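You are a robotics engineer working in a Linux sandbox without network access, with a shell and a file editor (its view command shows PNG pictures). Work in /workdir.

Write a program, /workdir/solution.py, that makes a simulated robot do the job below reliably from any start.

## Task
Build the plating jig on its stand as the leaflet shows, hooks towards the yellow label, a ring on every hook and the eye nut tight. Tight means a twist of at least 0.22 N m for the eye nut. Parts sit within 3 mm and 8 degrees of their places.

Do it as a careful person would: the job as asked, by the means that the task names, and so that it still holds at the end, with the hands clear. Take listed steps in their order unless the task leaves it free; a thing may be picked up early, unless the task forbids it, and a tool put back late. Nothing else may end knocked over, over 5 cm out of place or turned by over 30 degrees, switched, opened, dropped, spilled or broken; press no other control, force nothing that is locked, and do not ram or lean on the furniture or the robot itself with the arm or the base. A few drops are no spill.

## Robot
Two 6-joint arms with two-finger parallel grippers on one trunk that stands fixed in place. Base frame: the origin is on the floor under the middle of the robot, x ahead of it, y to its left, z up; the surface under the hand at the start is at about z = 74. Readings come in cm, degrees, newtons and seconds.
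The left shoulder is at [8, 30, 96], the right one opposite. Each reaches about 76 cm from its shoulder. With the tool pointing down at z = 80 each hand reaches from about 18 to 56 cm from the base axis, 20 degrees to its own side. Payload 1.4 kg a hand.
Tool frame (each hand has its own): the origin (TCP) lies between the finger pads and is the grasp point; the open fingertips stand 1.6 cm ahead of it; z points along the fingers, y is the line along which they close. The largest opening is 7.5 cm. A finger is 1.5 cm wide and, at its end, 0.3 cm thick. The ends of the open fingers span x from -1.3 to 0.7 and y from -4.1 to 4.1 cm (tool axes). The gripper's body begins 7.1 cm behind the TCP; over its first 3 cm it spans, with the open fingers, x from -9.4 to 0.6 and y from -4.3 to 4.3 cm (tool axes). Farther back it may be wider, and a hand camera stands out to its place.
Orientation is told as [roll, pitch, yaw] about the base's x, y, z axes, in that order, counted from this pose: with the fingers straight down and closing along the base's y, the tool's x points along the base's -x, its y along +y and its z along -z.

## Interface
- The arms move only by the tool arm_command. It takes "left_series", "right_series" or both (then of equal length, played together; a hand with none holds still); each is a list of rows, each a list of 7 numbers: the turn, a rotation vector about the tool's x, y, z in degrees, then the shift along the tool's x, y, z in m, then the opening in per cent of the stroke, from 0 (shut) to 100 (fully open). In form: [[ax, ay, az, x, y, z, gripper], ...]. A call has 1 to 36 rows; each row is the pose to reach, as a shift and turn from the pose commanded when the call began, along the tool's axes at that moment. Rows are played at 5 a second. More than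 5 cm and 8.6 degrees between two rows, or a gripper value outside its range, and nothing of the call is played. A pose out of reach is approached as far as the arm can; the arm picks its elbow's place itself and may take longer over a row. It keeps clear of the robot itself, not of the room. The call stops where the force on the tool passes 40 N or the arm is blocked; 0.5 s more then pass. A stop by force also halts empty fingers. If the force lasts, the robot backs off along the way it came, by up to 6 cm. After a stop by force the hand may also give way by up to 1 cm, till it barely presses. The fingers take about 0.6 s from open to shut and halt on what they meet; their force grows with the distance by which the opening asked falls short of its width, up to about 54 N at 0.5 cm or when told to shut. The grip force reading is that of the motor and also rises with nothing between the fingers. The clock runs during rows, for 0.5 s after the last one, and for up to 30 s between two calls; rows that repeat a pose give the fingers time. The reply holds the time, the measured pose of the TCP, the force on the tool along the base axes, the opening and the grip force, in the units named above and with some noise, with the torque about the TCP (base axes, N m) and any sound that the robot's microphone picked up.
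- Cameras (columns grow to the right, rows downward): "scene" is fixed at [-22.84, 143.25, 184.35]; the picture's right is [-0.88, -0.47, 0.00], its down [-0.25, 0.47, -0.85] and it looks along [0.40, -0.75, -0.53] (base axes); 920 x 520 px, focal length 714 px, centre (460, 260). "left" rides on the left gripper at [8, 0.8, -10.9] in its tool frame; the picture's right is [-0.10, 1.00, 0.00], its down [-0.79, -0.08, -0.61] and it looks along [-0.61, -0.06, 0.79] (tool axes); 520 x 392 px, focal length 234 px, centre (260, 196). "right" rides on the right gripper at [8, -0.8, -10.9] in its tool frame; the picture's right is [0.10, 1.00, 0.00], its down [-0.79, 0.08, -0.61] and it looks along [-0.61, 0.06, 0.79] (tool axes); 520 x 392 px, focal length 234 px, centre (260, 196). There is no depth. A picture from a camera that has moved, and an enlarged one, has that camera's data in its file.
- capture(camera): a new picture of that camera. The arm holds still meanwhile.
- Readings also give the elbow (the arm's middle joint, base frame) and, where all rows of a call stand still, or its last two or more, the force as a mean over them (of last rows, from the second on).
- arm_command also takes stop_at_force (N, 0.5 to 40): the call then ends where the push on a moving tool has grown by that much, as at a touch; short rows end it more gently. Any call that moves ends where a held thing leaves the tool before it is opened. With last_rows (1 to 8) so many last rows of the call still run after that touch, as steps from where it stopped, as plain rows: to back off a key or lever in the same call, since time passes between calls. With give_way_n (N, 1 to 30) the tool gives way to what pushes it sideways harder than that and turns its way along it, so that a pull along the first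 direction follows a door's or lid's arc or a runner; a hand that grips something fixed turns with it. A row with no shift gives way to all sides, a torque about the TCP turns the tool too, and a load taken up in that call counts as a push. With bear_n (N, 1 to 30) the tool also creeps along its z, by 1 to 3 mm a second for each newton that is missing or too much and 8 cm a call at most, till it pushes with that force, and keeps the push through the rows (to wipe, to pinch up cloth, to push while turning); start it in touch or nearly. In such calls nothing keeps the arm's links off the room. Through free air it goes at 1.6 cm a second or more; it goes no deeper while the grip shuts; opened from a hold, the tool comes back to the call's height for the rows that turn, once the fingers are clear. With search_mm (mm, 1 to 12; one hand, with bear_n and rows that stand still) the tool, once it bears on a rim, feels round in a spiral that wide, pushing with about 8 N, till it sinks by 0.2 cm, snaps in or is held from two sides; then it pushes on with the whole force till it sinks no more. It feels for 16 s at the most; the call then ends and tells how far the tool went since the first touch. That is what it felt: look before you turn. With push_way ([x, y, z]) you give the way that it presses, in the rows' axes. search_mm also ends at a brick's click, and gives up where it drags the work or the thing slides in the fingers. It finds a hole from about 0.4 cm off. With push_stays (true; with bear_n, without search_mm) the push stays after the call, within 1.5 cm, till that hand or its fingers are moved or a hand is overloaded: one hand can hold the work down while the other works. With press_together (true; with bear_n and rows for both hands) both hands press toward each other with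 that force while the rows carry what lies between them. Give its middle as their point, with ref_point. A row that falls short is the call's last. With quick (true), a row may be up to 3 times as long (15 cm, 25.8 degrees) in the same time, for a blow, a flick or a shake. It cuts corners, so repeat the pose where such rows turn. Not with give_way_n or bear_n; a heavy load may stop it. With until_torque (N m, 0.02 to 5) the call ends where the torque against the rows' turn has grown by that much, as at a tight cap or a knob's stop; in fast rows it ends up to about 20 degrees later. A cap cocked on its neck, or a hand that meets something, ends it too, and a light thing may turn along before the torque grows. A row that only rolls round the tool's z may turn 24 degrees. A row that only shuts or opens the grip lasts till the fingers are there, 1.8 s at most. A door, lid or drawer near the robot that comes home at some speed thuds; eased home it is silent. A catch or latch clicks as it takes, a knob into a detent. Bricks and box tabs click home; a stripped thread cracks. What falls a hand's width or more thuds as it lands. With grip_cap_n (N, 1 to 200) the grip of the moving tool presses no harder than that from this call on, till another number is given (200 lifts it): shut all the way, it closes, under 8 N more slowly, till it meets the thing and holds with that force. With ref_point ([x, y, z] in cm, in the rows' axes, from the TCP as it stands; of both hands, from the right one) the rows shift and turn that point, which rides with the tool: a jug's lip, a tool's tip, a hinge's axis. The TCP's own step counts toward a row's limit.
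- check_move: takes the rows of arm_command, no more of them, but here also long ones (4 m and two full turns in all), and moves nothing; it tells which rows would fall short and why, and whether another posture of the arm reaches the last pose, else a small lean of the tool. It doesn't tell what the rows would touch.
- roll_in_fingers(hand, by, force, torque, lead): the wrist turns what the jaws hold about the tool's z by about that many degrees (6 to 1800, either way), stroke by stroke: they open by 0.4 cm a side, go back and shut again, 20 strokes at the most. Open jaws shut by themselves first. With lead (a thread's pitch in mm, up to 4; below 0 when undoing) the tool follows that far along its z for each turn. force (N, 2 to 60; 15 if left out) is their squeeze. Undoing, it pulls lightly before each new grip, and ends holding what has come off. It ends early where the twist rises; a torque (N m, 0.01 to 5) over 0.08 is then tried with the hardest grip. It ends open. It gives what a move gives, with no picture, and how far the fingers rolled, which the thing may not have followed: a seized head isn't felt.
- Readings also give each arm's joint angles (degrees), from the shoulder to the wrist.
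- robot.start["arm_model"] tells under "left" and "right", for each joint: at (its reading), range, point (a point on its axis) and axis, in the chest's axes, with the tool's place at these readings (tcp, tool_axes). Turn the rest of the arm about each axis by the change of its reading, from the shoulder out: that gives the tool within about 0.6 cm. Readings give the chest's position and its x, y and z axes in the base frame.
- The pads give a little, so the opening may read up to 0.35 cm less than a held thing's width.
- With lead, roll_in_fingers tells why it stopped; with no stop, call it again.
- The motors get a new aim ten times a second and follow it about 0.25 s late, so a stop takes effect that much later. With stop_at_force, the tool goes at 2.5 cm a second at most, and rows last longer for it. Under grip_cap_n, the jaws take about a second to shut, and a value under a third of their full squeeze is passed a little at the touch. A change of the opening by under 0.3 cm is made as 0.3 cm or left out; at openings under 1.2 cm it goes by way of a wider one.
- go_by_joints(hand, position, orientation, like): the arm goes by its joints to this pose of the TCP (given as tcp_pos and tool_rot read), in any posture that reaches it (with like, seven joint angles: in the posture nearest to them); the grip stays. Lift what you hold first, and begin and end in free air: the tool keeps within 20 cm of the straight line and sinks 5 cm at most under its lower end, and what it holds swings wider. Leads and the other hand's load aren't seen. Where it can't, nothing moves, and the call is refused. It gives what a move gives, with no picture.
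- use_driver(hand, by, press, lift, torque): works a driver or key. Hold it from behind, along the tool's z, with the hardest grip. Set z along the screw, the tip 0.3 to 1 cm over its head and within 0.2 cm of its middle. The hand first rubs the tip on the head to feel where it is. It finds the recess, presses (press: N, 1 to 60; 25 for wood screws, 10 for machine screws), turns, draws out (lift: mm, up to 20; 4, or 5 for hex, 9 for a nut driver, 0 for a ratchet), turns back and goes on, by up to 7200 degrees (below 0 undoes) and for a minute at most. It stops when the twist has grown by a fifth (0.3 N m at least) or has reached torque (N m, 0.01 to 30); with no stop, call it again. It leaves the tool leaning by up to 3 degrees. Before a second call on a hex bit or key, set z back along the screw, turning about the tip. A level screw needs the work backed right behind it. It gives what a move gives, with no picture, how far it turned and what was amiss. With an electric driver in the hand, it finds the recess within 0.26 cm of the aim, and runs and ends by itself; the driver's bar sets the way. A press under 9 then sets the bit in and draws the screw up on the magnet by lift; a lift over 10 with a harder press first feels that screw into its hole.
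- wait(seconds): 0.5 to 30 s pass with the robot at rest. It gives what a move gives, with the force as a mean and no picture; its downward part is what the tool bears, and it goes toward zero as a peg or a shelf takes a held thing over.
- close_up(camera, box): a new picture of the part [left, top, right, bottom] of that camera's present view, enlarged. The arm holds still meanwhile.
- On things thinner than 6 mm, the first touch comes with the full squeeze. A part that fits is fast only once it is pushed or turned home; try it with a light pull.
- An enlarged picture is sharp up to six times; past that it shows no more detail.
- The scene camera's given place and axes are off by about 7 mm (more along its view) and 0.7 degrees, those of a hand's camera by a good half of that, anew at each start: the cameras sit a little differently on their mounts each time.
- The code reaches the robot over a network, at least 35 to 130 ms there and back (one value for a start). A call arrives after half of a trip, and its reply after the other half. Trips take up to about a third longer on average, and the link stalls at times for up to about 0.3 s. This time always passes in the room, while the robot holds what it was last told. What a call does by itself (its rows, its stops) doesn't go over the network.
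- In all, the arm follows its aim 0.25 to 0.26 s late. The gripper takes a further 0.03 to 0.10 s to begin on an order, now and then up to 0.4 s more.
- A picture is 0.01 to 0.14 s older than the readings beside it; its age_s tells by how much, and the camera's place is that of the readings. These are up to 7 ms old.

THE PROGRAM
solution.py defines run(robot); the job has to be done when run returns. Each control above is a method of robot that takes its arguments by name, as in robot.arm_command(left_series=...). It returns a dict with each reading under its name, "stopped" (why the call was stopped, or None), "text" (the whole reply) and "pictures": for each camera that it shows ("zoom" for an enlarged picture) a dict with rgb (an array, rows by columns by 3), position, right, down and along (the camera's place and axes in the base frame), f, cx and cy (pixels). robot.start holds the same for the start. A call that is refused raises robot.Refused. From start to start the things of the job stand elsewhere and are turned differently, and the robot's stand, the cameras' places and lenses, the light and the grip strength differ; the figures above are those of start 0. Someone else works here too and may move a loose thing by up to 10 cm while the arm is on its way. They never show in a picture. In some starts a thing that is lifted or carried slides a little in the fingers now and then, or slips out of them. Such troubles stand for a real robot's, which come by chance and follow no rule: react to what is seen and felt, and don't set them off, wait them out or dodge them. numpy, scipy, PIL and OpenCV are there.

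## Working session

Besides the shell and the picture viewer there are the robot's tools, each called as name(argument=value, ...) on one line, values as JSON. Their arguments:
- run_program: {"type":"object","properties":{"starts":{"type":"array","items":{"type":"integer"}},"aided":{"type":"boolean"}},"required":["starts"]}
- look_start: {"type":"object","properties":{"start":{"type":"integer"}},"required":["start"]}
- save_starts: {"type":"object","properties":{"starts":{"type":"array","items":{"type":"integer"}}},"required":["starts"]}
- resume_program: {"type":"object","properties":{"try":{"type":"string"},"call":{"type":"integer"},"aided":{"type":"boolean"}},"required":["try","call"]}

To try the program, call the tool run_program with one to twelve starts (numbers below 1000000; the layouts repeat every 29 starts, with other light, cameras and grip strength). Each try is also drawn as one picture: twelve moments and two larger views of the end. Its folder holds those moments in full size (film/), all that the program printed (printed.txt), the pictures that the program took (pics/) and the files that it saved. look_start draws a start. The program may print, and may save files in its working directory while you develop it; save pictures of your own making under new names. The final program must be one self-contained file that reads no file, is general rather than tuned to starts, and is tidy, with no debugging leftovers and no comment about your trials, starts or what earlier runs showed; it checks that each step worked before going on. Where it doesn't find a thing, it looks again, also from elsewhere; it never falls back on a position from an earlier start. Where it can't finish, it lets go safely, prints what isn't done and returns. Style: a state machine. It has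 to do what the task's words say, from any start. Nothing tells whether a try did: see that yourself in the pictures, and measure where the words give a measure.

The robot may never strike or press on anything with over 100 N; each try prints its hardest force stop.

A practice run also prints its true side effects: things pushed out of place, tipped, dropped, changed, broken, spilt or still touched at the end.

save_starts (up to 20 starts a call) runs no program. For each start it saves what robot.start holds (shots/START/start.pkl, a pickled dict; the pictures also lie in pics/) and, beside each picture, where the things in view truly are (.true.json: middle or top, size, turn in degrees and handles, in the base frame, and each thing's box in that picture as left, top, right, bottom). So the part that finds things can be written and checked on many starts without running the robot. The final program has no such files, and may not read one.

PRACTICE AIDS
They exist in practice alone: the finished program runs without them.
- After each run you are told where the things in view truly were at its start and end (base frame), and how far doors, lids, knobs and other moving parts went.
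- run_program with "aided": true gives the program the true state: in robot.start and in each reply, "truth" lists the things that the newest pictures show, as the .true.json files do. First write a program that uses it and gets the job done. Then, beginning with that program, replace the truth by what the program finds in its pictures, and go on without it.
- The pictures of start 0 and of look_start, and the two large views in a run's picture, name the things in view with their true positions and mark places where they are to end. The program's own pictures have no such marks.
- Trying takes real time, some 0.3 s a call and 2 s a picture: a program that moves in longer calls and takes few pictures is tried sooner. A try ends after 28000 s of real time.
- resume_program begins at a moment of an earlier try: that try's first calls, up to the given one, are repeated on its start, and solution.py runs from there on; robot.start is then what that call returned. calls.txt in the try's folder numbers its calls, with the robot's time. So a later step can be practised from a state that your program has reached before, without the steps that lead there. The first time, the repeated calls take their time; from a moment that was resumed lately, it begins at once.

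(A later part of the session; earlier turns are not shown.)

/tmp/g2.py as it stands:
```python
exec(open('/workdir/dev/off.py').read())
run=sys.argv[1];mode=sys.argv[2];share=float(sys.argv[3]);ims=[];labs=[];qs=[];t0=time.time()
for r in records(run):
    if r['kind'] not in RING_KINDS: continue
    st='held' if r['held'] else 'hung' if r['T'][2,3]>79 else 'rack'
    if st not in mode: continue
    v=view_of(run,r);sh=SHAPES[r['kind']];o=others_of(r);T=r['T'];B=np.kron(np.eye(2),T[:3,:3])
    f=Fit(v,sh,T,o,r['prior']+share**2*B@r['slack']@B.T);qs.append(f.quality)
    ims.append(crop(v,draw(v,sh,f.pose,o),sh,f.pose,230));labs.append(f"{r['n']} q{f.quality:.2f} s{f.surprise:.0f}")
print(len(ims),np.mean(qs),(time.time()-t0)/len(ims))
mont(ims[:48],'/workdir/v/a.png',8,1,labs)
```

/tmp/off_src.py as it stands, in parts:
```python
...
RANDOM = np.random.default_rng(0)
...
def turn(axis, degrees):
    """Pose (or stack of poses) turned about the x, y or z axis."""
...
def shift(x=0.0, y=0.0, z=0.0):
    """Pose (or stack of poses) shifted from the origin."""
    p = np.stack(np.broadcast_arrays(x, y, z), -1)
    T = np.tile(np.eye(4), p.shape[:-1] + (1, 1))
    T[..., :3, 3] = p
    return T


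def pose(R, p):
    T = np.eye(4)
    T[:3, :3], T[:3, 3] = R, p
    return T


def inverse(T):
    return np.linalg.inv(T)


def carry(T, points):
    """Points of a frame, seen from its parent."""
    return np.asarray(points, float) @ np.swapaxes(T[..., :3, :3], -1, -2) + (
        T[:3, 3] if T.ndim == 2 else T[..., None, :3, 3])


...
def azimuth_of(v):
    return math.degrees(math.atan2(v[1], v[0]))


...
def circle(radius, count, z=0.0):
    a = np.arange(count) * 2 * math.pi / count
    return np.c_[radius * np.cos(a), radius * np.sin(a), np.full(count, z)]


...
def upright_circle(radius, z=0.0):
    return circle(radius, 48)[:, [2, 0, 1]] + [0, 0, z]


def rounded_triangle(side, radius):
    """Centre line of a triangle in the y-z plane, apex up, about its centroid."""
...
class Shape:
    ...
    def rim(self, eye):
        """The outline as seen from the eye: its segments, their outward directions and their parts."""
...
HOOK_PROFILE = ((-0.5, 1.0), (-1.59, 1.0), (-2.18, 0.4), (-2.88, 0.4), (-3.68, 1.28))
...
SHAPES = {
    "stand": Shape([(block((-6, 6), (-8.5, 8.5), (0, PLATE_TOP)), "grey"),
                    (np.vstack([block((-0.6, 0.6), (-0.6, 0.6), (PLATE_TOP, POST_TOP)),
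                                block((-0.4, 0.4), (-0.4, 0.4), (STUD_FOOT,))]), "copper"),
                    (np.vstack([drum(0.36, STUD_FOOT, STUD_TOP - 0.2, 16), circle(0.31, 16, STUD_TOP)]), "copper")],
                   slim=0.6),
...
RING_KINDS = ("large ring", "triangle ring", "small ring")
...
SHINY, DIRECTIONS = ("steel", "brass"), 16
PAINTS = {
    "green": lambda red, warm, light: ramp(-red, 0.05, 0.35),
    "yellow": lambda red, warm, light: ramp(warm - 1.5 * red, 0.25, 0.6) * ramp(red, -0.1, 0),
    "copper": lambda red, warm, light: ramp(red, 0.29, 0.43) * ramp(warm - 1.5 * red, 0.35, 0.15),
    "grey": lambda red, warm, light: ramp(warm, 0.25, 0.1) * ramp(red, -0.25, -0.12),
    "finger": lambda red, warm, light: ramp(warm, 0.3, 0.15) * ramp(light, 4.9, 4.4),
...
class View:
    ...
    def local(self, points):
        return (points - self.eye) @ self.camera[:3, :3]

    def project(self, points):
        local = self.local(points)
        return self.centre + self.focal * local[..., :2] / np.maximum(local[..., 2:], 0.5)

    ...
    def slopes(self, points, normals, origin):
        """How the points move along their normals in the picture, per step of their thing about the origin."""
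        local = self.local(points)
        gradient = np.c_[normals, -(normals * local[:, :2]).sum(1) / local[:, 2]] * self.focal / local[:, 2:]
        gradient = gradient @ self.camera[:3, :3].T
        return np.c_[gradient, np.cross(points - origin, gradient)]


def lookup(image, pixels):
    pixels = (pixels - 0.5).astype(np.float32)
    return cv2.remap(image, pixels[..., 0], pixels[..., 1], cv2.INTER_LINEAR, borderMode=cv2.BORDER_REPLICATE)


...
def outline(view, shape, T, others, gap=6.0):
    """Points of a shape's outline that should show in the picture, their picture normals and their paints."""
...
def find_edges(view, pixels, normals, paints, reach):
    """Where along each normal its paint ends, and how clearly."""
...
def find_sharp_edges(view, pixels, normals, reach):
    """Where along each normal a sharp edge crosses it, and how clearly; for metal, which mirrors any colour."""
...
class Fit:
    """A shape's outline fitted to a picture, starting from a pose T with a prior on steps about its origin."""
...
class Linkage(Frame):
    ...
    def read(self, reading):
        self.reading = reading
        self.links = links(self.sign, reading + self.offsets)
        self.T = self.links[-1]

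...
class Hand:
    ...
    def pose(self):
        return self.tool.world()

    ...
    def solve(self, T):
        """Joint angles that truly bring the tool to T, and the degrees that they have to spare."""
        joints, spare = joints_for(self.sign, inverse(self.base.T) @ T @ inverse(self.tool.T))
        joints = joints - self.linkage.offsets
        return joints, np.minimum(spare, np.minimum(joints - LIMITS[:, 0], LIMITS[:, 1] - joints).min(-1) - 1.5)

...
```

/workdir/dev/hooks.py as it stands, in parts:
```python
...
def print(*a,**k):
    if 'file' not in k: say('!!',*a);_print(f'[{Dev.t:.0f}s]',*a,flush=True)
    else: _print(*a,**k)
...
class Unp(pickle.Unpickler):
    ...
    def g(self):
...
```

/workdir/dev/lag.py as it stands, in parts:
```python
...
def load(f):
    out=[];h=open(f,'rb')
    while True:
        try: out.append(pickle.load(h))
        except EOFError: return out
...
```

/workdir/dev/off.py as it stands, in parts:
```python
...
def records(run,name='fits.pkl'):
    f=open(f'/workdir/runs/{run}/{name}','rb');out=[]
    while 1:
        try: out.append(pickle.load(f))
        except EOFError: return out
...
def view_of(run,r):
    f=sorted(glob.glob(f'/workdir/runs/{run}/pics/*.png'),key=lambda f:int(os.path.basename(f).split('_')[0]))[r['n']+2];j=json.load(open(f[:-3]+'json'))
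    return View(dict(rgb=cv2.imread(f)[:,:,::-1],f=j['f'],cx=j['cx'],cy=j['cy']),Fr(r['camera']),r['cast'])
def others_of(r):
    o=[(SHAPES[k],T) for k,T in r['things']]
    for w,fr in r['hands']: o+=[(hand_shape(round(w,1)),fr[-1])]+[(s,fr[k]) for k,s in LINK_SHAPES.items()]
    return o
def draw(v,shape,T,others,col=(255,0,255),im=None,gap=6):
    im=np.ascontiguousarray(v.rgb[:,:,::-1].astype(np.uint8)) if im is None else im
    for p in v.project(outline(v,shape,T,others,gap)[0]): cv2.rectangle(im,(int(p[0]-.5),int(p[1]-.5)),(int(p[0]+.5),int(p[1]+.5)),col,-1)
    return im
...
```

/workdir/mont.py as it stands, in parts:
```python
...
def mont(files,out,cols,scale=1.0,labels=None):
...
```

```bash
cd /workdir; grep -n "stand ok" runs/019_start0/log.txt | awk '{print $1,$3,$4,$5,$8,$9}' | tr '\n' '|' | cut -c1-2500; cat > /tmp/g6.py <<'E'
exec(open('/workdir/dev/off.py').read())
ims=[]
for run,n,z0 in (('019_start0',149,24),('019_start0',140,24),('019_start0',151,24),('019_start0',134,24),('019_start20',88,2.5),('019_start20',103,2.5),('019_start20',89,2.5)):
  r=[r for r in records(run) if r['n']==n][-1]
  v=view_of(run,r);TH=r['things']+[(r['kind'],r['T'])];S=[T for k,T in TH if k=='stand'][0]
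  a=azimuth_of(S[:3,3]-v.eye)-azimuth_of(S[:,0]);g=np.dstack(np.meshgrid(np.linspace(2,-2,240),np.linspace(z0+3,z0-3,360)))
  im=np.ascontiguousarray(v.rgb[:,:,::-1].astype(np.uint8))
  for k,T in TH:
      if k in('stand','tube','bar'): draw(v,SHAPES[k],T,[],{'stand':(255,255,0),'tube':(255,0,255),'bar':(0,0,255)}[k],im,8)
  P=carry(S@turn('z',a),np.dstack([0*g[...,0],g]));ims.append(cv2.resize(lookup(im,v.project(P)),None,fx=1.1,fy=1.1))
mont(ims,'/workdir/v/a.png',7)
E
python /tmp/g6.py
```

```text
7:[14s p1 l f234 q0.90 n86|18:[18s p11 l f234 q0.87 n86|22:[23s p15 l f234 q0.89 n105|26:[26s p18 l f234 q0.76 n126|29:[26s p19 l f234 q0.74 n125|34:[33s p20 r f234 q0.91 n58|64:[55s p24 l f603 q0.65 n68|67:[58s p25 r f1168 q0.90 n79|70:[61s p26 l f599 q0.79 n70|72:[61s p27 r f1168 q0.80 n69|104:[113s p32 l f736 q0.82 n67|107:[118s p33 r f1168 q0.98 n65|110:[120s p34 l f732 q0.84 n67|112:[120s p35 r f1159 q0.98 n55|142:[163s p40 r f925 q0.73 n70|174:[202s p47 l f856 q0.83 n76|204:[234s p54 l f436 q0.93 n107|234:[268s p61 r f447 q0.83 n109|264:[297s p68 l f614 q0.68 n68|267:[300s p69 r f1168 q0.93 n69|270:[303s p70 l f603 q0.88 n68|272:[303s p71 r f1168 q0.95 n65|323:[375s p81 l f736 q0.85 n66|326:[380s p82 r f1168 q0.94 n69|330:[386s p83 l f710 q0.87 n68|332:[386s p84 r f1159 q0.89 n64|360:[425s p89 r f745 q0.91 n88|371:[428s p91 r f679 q0.92 n88|402:[468s p98 r f309 q0.88 n84|498:[596s p120 l f595 q0.74 n69|501:[600s p121 r f1168 q0.96 n68|504:[603s p122 l f607 q0.85 n66|506:[603s p123 r f1159 q0.94 n68|550:[654s p131 l f736 q0.80 n59|553:[656s p132 r f1159 q0.91 n47|556:[658s p133 l f750 q0.80 n61|558:[658s p134 r f1168 q0.98 n48|620:[741s p148 r f429 q0.67 n21|
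```

View /workdir/v/a.png

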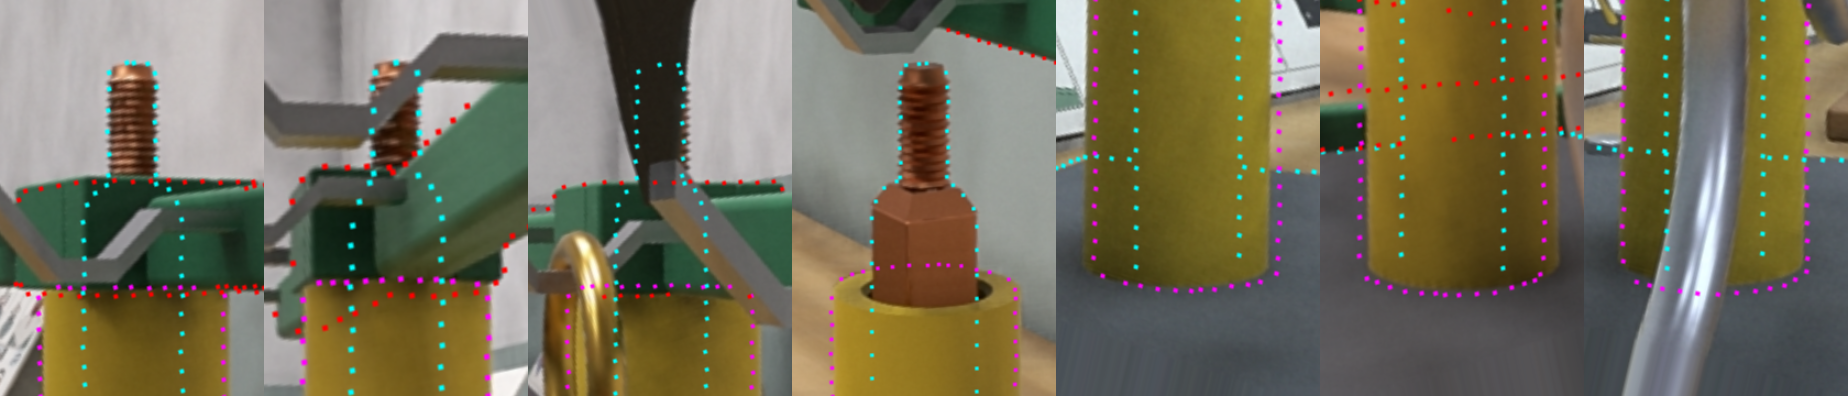

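```bash
cd /workdir; python - <<'E'
import sys;sys.path.insert(0,'/workdir/dev');from ed import sub
sub('b_shapes','upright_circle(2.23), 0.22, "steel"), slim=0.2, rough=0.05','upright_circle(2.2), 0.245, "steel"), slim=0.2, rough=0.03')
sub('b_shapes','rounded_triangle(3.5, 0.45), 0.2, "steel"), slim=0.2, rough=0.05','rounded_triangle(3.06, 0.66), 0.21, "steel"), slim=0.2, rough=0.03')
sub('b_shapes','upright_circle(1.55), 0.2, "brass"), slim=0.2, rough=0.04','upright_circle(1.55), 0.21, "brass"), slim=0.2, rough=0.03')
E
cat > /tmp/g7.py <<'E'
exec(open('/workdir/dev/off.py').read())
ims=[]
for run,n,y in (('019_start0',139,-12),('019_start0',148,-12),('019_start20',136,-12),('019_start20',150,12),('019_start20',88,4),('019_start20',81,12),('019_start23',47,12),('019_start20',143,-12)):
  r=[r for r in records(run) if r['n']==n and r['kind']=='bar'][-1]
  v=view_of(run,r);T=r['T'];B=np.kron(np.eye(2),T[:3,:3]);sh=SHAPES['bar'];T=Fit(v,sh,T,others_of(r),r['prior']+B@r['slack']@B.T).pose
  im=np.ascontiguousarray(v.rgb[:,:,::-1].astype(np.uint8));im=cv2.resize(im,None,fx=2,fy=2,interpolation=cv2.INTER_CUBIC)
  ends,_,own=sh.rim(carry(inverse(T),v.eye))
  for e,o in zip(ends,own):
      p=v.project(carry(T,e))*2-.5
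      for t in np.linspace(0,1,int(np.linalg.norm(p[1]-p[0])/8)+2): q=p[0]*t+p[1]*(1-t);cv2.circle(im,(int(q[0]+.5),int(q[1]+.5)),1,(255,0,255),-1)
  c=v.project(carry(T,(-2,y,.7)))*2;h=2.8*v.focal*2/v.local(carry(T,(-2,y,.7)))[2];size=460
  ims.append(cv2.warpAffine(im,np.array([[-size/2/h,0,size/2+c[0]*size/2/h],[0,-size/2/h,size/2+c[1]*size/2/h]]),(size,size))[50:-50])
mont(ims,'/workdir/v/a.png',4)
E
python /tmp/g7.py
```

```text
(no output)
```

View /workdir/v/a.png

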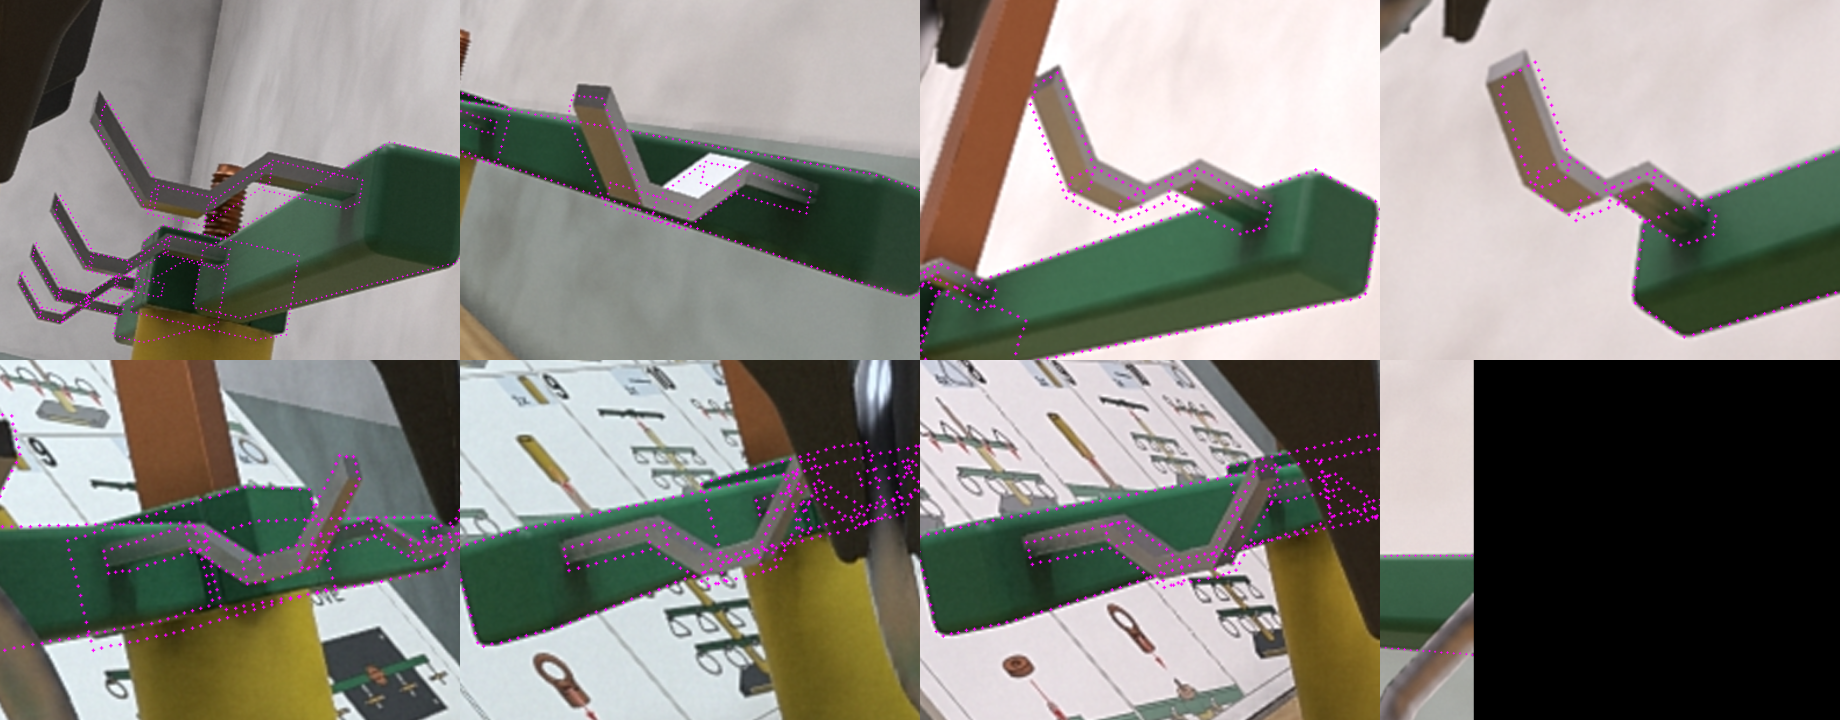

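```bash
cd /workdir; python - <<'E'
import sys;sys.path.insert(0,'/workdir/dev');from ed import sub
sub('c_vision','SHINY, DIRECTIONS = ("steel", "brass"), 16','SHINY, DIRECTIONS = ("steel", "brass", "mirror"), 16')
sub('c_vision','''    lengths *= np.isin(shape.paints[owner], list(PAINTS))
''','''    enlarged = view.focal > 20 * view.local(ends[:, 0])[:, 2]
    lengths *= np.isin(shape.paints[owner], list(PAINTS)) | (shape.paints[owner] == "mirror") & enlarged
''')
sub('c_vision','''    points, normals, paints = outline(view, shape, T, others)
    if len(points) < 8:
        return np.zeros(6)
    picked = RANDOM.permutation(len(points))[:90]
''','''    points, normals, paints = outline(view, shape, T, others)
    picked = RANDOM.permutation(np.flatnonzero(paints != "mirror"))[:90]
    if len(picked) < 8:
        return np.zeros(6)
''')
sub('c_vision','''            offsets, score = (find_edges(view, view.project(points), normals, paints, reach) if shape.pieces else
                              find_sharp_edges(view, view.project(points), normals, min(reach, 3)))
''','''            pixels, shiny, (offsets, score) = view.project(points), np.isin(paints, SHINY), np.zeros((2, self.count))
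            if shiny.any():
                offsets[shiny], score[shiny] = find_sharp_edges(view, pixels[shiny], normals[shiny], reach)
            if not shiny.all():
                offsets[~shiny], score[~shiny] = find_edges(view, pixels[~shiny], normals[~shiny], paints[~shiny], reach)
''')
sub('c_vision','''        for reach in (5, 3, 2):''','''        for reach in (5, 3, 2) if shape.pieces else (3, 3, 2):''')
E
cat > /tmp/g8.py <<'E'
exec(open('/workdir/dev/off.py').read())
D=[]
for run in('019_start20','019_start0','019_start23'):
  for r in records(run):
    if r['kind']!='bar': continue
    v=view_of(run,r)
    if v.focal<500: continue
    o=others_of(r);T=r['T'];B=np.kron(np.eye(2),T[:3,:3]);P=r['prior']+B@r['slack']@B.T*.5
    f=Fit(v,SHAPES['bar'],T,o,P)
    if f.quality>0.5 and len(D)<200:
        p,n,pa=outline(v,SHAPES['bar'],f.pose,o,4);k=pa=='mirror'
        if k.sum()>20:
            off,sc=find_sharp_edges(v,v.project(p[k]),n[k],4);sl=v.slopes(p[k],n[k],f.pose[:3,3])[:,:3]@f.pose[:3,:3]
            loc=carry(inverse(f.pose),p[k]);g=np.linalg.norm(sl,axis=1);D.append(np.c_[loc,sl/g[:,None],off/g,sc][sc>.3])
        if (~k).sum()>20:
            off,sc=find_edges(v,v.project(p[~k]),n[~k],pa[~k],4);sl=v.slopes(p[~k],n[~k],f.pose[:3,3])[:,:3]@f.pose[:3,:3]
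            loc=carry(inverse(f.pose),p[~k]);g=np.linalg.norm(sl,axis=1);D.append(np.c_[loc,sl/g[:,None],off/g,-sc][sc>.3])
D=np.vstack(D);pickle.dump(D,open('/tmp/D.pkl','wb'));print(len(D))
E
cat > /tmp/g9.py <<'E'
exec(open('/workdir/dev/off.py').read())
A=pickle.load(open('/tmp/D.pkl','rb'));D=A[A[:,7]>0];G=A[A[:,7]<0]
def rob(X,y):
    w=np.ones(len(y))
    for _ in range(10): c=np.linalg.solve(X.T@(X*w[:,None])+np.eye(X.shape[1]),X.T@(w*y));w=1/(1+((y-X@c)/.025)**2)
    return c.round(3),len(y),np.median(abs(y-X@c)).round(3)
P=np.array(HOOK_PROFILE);top=np.interp(-D[:,0],-P[:,0],P[:,1])-D[:,2]<.1;sy=np.sign(D[:,1]-np.round((D[:,1]-4)/8)*8-4)
for a,b in zip(P,P[1:]):
    k=(D[:,0]<a[0]-.01)&(D[:,0]>b[0]+.01);t=(D[k,0]-a[0])/(b[0]-a[0]);z=D[k,5]
    print(a,b,'top a,b  bottom a,b  halfwidth',rob(np.c_[z*top[k]*(1-t),z*top[k]*t,z*~top[k]*(1-t),z*~top[k]*t,D[k,4]*sy[k]],D[k,6]))
k=D[:,0]<P[-1,0]+.01;print('tip x, top, bottom, hw',rob(np.c_[D[k,3],D[k,5]*top[k],D[k,5]*~top[k],D[k,4]*sy[k]],D[k,6]))
k=abs(G[:,1])>1.45;g=G[k];print('arm top,bottom,hw,end',rob(np.c_[g[:,5]*(g[:,2]>.7),g[:,5]*(g[:,2]<.7),g[:,3]*np.sign(g[:,0]),g[:,4]*np.sign(g[:,1])*(abs(g[:,1])>12.9)],g[:,6]))
g=G[~k];print('hub top,bottom,hx,hy',rob(np.c_[g[:,5]*(g[:,2]>.7),g[:,5]*(g[:,2]<.7),g[:,3]*np.sign(g[:,0]),g[:,4]*np.sign(g[:,1])],g[:,6]))
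E
python /tmp/g8.py; python /tmp/g9.py
```

```text
17136
[-0.5  1. ] [-1.59  1.  ] top a,b  bottom a,b  halfwidth (array([ 0.04,  0.04,  0.07,  0.01, -0.01]), 1667, np.float64(0.029))
[-1.59  1.  ] [-2.18  0.4 ] top a,b  bottom a,b  halfwidth (array([ 0.02,  0.01, -0.  , -0.  ,  0.01]), 1506, np.float64(0.014))
[-2.18  0.4 ] [-2.88  0.4 ] top a,b  bottom a,b  halfwidth (array([ 0.01, -0.  ,  0.01,  0.  ,  0.02]), 1080, np.float64(0.012))
[-2.88  0.4 ] [-3.68  1.28] top a,b  bottom a,b  halfwidth (array([ 0.01, -0.01,  0.01, -0.02,  0.01]), 2451, np.float64(0.011))
tip x, top, bottom, hw (array([-0.01,  0.01,  0.01,  0.06]), 515, np.float64(0.009))
arm top,bottom,hw,end (array([ 0.01, -0.02, -0.  ,  0.  ]), 6729, np.float64(0.011))
hub top,bottom,hx,hy (array([-0.01,  0.  ,  0.01, -0.02]), 2255, np.float64(0.028))
```

```bash
cd /workdir; sed -n '250,300p' runs/019_start13/log.txt | grep -v "tighten " | cut -c1-170 | awk 'NR<12 || NR>22'; python - <<'E'
import pickle,numpy as np
np.set_printoptions(precision=1,suppress=True,linewidth=200)
f=open('/workdir/runs/019_start5/moves.pkl','rb');M=[]
while 1:
    try:M.append(pickle.load(f))
    except EOFError:break
m=[m for m in M if m['state']=='wind' and len(m['goals'])>12 and not m['free']]
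print(m[-2]['goals'][::2]);print(m[-1]['reading'])
E
```

```text
[324s c150] == wind cpu 10
[329s c151]   mv l 18 at [ 54.54   4.7  102.62] miss [0.   0.01 0.2 ] 0.2 F [-3.4, 5.6, -0.8] w 5.36
[329s c152]   p50 l f434 stand ok q0.63 n19 s1 [ 0.04  0.13 -0.15  0.11  0.09  0.34]
[329s c152]   p50 l f434 nut ok q0.80 n162 s10 [-0.8  -0.15 -0.24  0.68 -0.52  1.33]
[330s c153]   mv l 3 at [ 54.29   4.76 102.26] miss [-0.03  0.06 -0.01] 0.2 F [-3.6, 4.9, -2.0] w 5.36
[330s c153] !! nut [  -0.07   -0.11   24.74    0.09    0.02 -166.66] deg 90.89228404908442 miss [-0.19  0.02 -0.1 ]
[332s c154]   grip (0, 3) 3.38 51.0
[337s c155] STOPPED stopped in row 22 (left hand): the torque grew by the amount asked; the commanded pose is now the measured one
[337s c155]   mv l 31 at [ 53.93   4.9  102.19] miss [-0.6  -0.49  0.1 ] 27.3 F [0.5, 0.5, 1.5] w 3.38
[337s c155] !!   turned 63.67136655593356 w 3.38 [0.14, -0.04, -0.08] stopped in row 22 (left hand): the torque grew by the amount asked; the commanded pose is now the me
[338s c156]   mv l 3 at [ 53.98   5.09 102.13] miss [ 0.05  0.16 -0.06] 1.4 F [-6.7, 1.1, -1.3] w 3.38
[354s c168]   mv l 1 at [ 54.03   5.43 102.11] miss [0. 0. 0.] 0.0 F [-3.8, -0.1, -0.1] w 3.29
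[356s c169]   grip (5.4, 3) 5.38 0.0
[358s c170]   mv l 7 at [ 52.68   9.07 103.37] miss [ 0.03  0.16 -0.18] 1.0 F [5.3, -1.4, 1.0] w 5.38
[358s c171]   p51 l f572 stand ok q0.88 n24 s6 [-0.14 -0.24  0.44 -0.09 -0.31 -0.35]
[358s c171]   p51 l f572 nut ok q0.79 n143 s7 [ -0.14   0.62  -0.36  -0.72  -0.18 -11.27]
[358s c171] == choose cpu 10
[358s c171] == finish cpu 10
[364s c173]   mv l 19 at [ 18.26  37.93 103.87] miss [-0.02  0.01 -0.05] 0.2 F [0.6, -0.2, 1.8] w 5.38
[368s c174]   mv r 17 at [ 19.49 -37.86 105.02] miss [-0.33  0.26  0.4 ] 0.8 F [2.7, 0.5, 1.5] w 3.84
[368s c174] !! not done: []
[368s c174] stand [54.58  4.92 74.03  0.03  0.12  5.12] 
[368s c174] tube [  30.72  -16.74   77.02   -0.03    0.05 -124.32] 
[368s c174] tube [  36.05    1.46   77.02   -0.03    0.11 -128.1 ] 
[368s c174] tube [ 66.82   7.05  77.01  -0.     0.02 -90.66] 
[368s c174] bar [49.41 36.02 73.98 -0.01  0.01 -0.23] 
[368s c174] nut [ 54.56   4.81  98.61  -0.82   0.53 123.17] 
[[ 20.   13.4  91.5  39.8 132.4  41.1]
 [ 19.   10.6  95.7  34.1 128.3  34.6]
 [ 17.5   7.5 100.2  28.2 122.2  27.1]
 [ 15.7   5.1 103.7  23.6 115.5  20.2]
 [ 13.6   3.3 106.3  20.4 108.3  14. ]
 [ 11.3   2.1 108.   18.4 100.8   8.2]
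 [  9.    1.5 108.8  17.3  93.1   2.7]
 [  6.6   1.5 108.9  17.2  85.4  -2.7]
 [  4.3   2.1 108.1  18.   77.7  -8.3]
 [  2.    3.4 106.5  19.9  70.1 -14.1]
 [ -0.1   5.2 104.1  22.9  62.8 -20.3]
 [ -1.9   7.7 100.6  27.3  56.1 -27.1]
 [ -3.4  10.7  96.2  33.1  50.  -34.7]
 [ -4.2  13.1  92.7  37.8  46.5 -40.1]]
[  5.    2.2 107.6  18.1  79.1  -7.6]
```

```bash
cd /workdir; cat > /tmp/g10.py <<'E'
exec(open('/workdir/dev/off.py').read())
run=sys.argv[1];out={}
for r in records(run):
    if r['kind'] not in RING_KINDS: continue
    st='held' if r['held'] else 'hung' if r['T'][2,3]>79 else 'rack'
    v=view_of(run,r);sh=SHAPES[r['kind']];o=others_of(r);T=r['T'];B=np.kron(np.eye(2),T[:3,:3]);P=r['prior']+.5*B@r['slack']@B.T
    f=Fit(v,sh,T,o,P);out.setdefault(st,[]).append(f'{r["n"]}:{f.quality*100:.0f}/{f.count}')
    if st!='held':
      for sg in(1,-1):
        f=Fit(v,sh,shift(*(sg*2.0*v.camera[:3,0]))@T,o,P)
        if f.count>30: out.setdefault(st+' off',[]).append(f'{f.quality*100:.0f}/{f.count}')
for k,x in out.items(): print(k,' '.join(x))
E
export OMP_NUM_THREADS=1; python /tmp/g10.py 019_start0 > /tmp/o2 & python /tmp/g10.py 019_start20; wait; cat /tmp/o2; python /tmp/g2.py 019_start0 rackhung 0.7
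```

```text
rack 77:84/107 78:85/117 84:81/96 85:86/95 91:74/120 92:83/111 99:82/124 100:81/116 132:86/117 133:89/111 139:75/141 140:73/134 146:78/122 147:88/132 154:87/131 155:77/111
rack off 52/104 53/110 25/89 64/125 18/98 80/101 17/116 29/128 87/101 59/113 51/80 47/66 27/64 22/125 31/99 11/122 60/91 58/84 56/63 22/101 90/83 19/119 71/41 29/105 52/94 14/74 54/84 4/71 88/92 59/159 93/82 31/96
held 79:94/48 81:60/60 82:77/53 86:84/94 88:84/69 89:72/57 93:74/39 95:56/63 96:54/48 101:86/84 103:85/46 104:0/8 134:89/87 136:89/62 137:72/58 141:88/116 143:86/90 144:87/76 148:93/108 150:81/77 151:76/49 156:96/101 158:93/59 159:78/49
hung 83:82/113 90:80/66 97:86/59 98:92/160 105:83/122 138:87/118 145:86/146 152:75/157 153:75/146 160:91/119
hung off 55/101 38/117 65/66 27/101 49/120 24/84 71/148 91/164 29/83 51/124 31/118 65/129 61/82 48/140 35/102 16/164 35/141 66/144 33/104
rack 37:73/89 38:86/105 44:86/107 45:85/124 51:86/96 52:91/97 58:79/111 59:83/121 86:88/110 87:86/110 95:80/131 96:76/131 103:92/131 104:95/120 105:92/124 136:90/118 137:91/111 145:82/73 146:80/79 152:84/117 153:85/130 154:69/141 155:81/121 156:78/136 157:87/131
rack off 75/88 54/83 63/43 27/84 30/92 88/95 27/99 71/113 23/115 54/118 20/104 67/61 44/118 13/150 38/88 18/103 50/105 45/55 51/76 21/117 71/78 33/126 43/46 29/79 53/90 58/161 53/90 28/50 48/87 28/39 59/131 66/121 68/109 73/82 27/90 64/138 43/44 74/93 21/108 17/196 12/81 22/161 12/107 13/198 26/73 12/168 13/108 19/190 29/79 22/169
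held 39:80/20 41:0/9 42:73/11 46:78/69 48:90/30 49:84/45 53:81/53 55:57/35 56:84/37 60:88/76 62:92/40 63:83/30 88:80/79 90:81/57 92:74/31 93:72/40 97:80/107 99:88/81 100:75/68 106:85/117 108:89/76 109:81/57 138:97/31 140:100/13 141:91/22 147:87/39 149:90/31 150:69/29
hung 43:75/116 50:78/94 57:84/77 64:90/81 94:86/95 101:66/139 102:74/156 110:91/127 111:74/152 142:36/95 143:20/143 144:29/137 151:88/82
hung off 42/100 37/83 48/102 47/112 92/49 23/74 11/75 54/69 45/60 15/149 15/103 44/144 26/151 23/120 30/88 20/167 22/162 36/102 43/89 27/143 28/156 23/146 25/135 23/105
38 0.7794089555235572 0.23008908723530017
```

View /workdir/v/a.png

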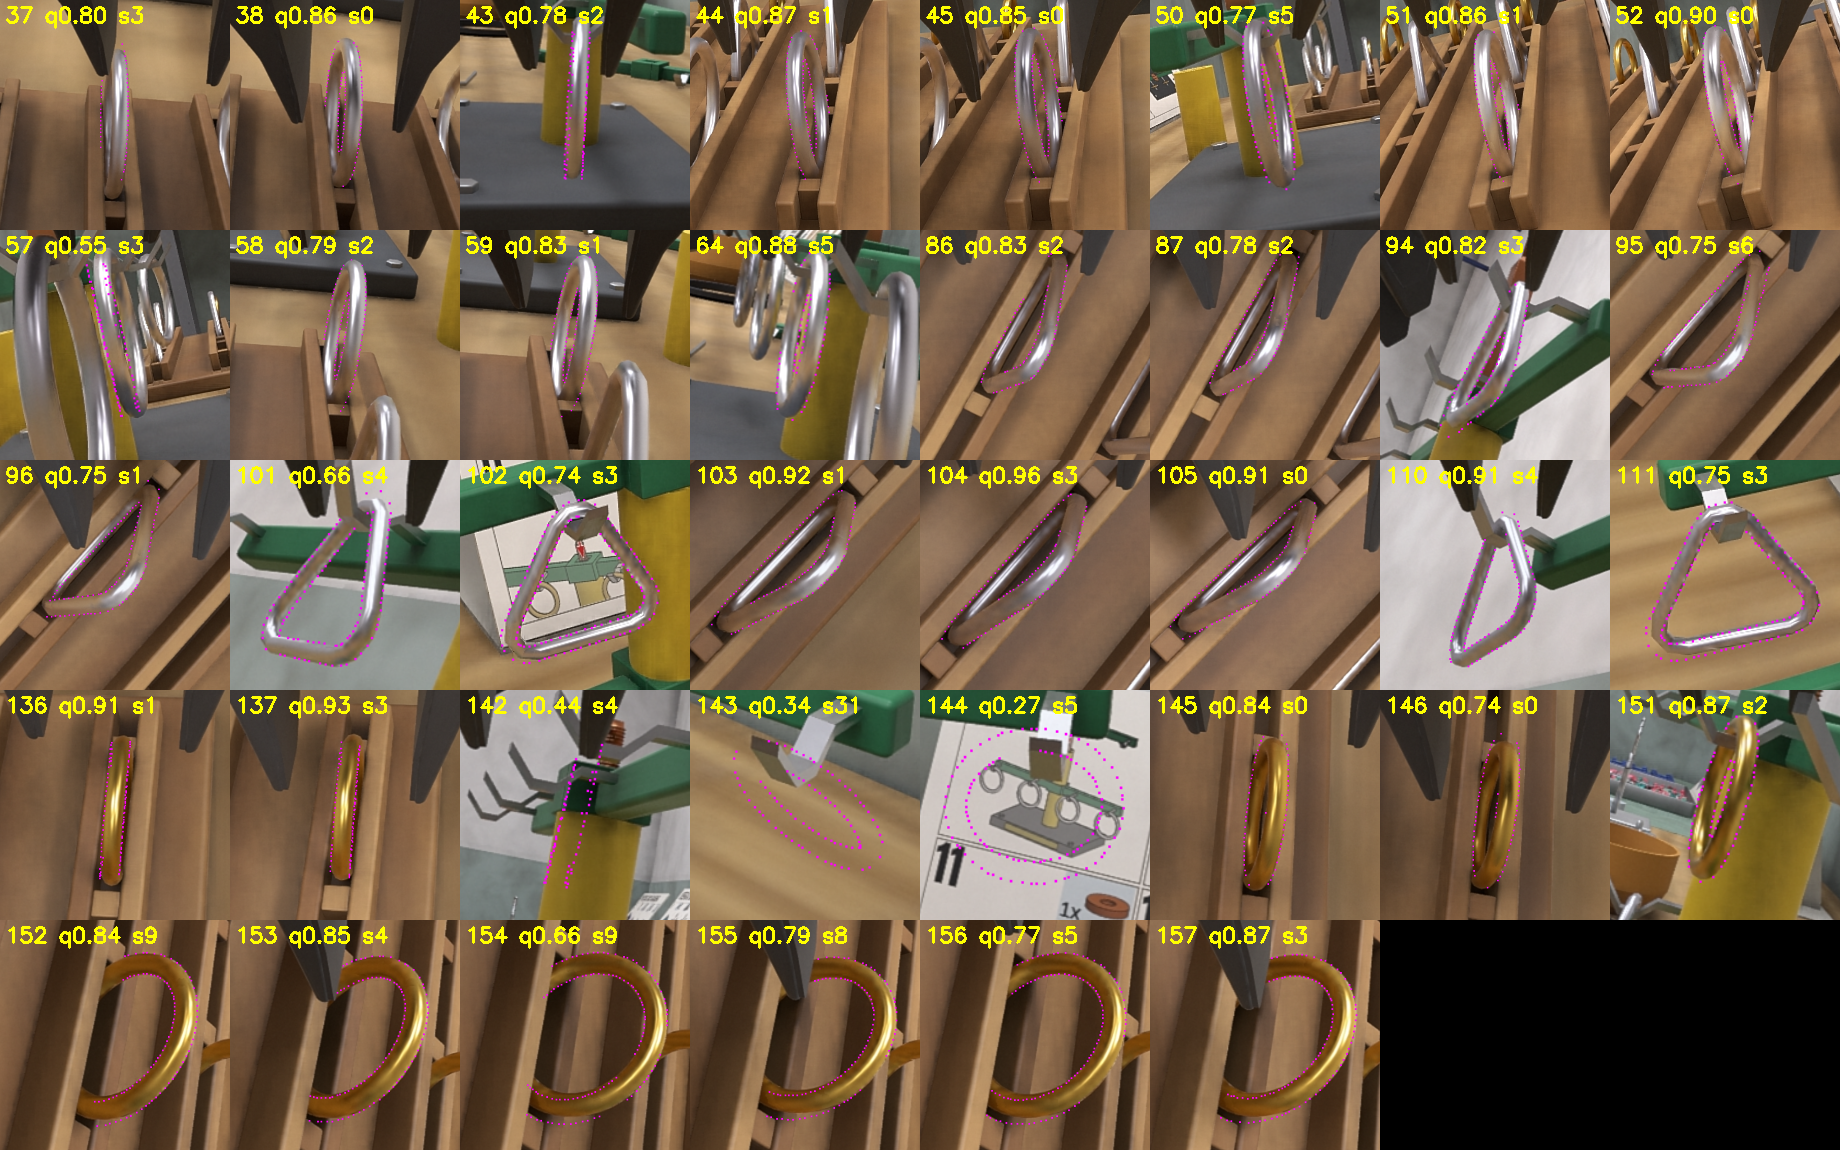

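```bash
cd /workdir; ls; wc -l src/*; cat mk.sh; free -m; nproc
```

```text
dev
log.txt
mk.sh
mont.py
pics
runs
shots
solution.py
src
src_v019
start0
v
   174 src/a_head.py
   204 src/b_shapes.py
   442 src/c_vision.py
   229 src/d_hand.py
   419 src/e_bench.py
   247 src/f_plan.py
   408 src/g_job.py
  2123 total
#!/bin/bash
cd /workdir; cat src/*.py "$@" > solution.py; python -c "import ast;ast.parse(open('solution.py').read())"
               total        used        free      shared  buff/cache   available
Mem:            3984         331        3518          13         360        3653
Swap:              0           0           0
2
```

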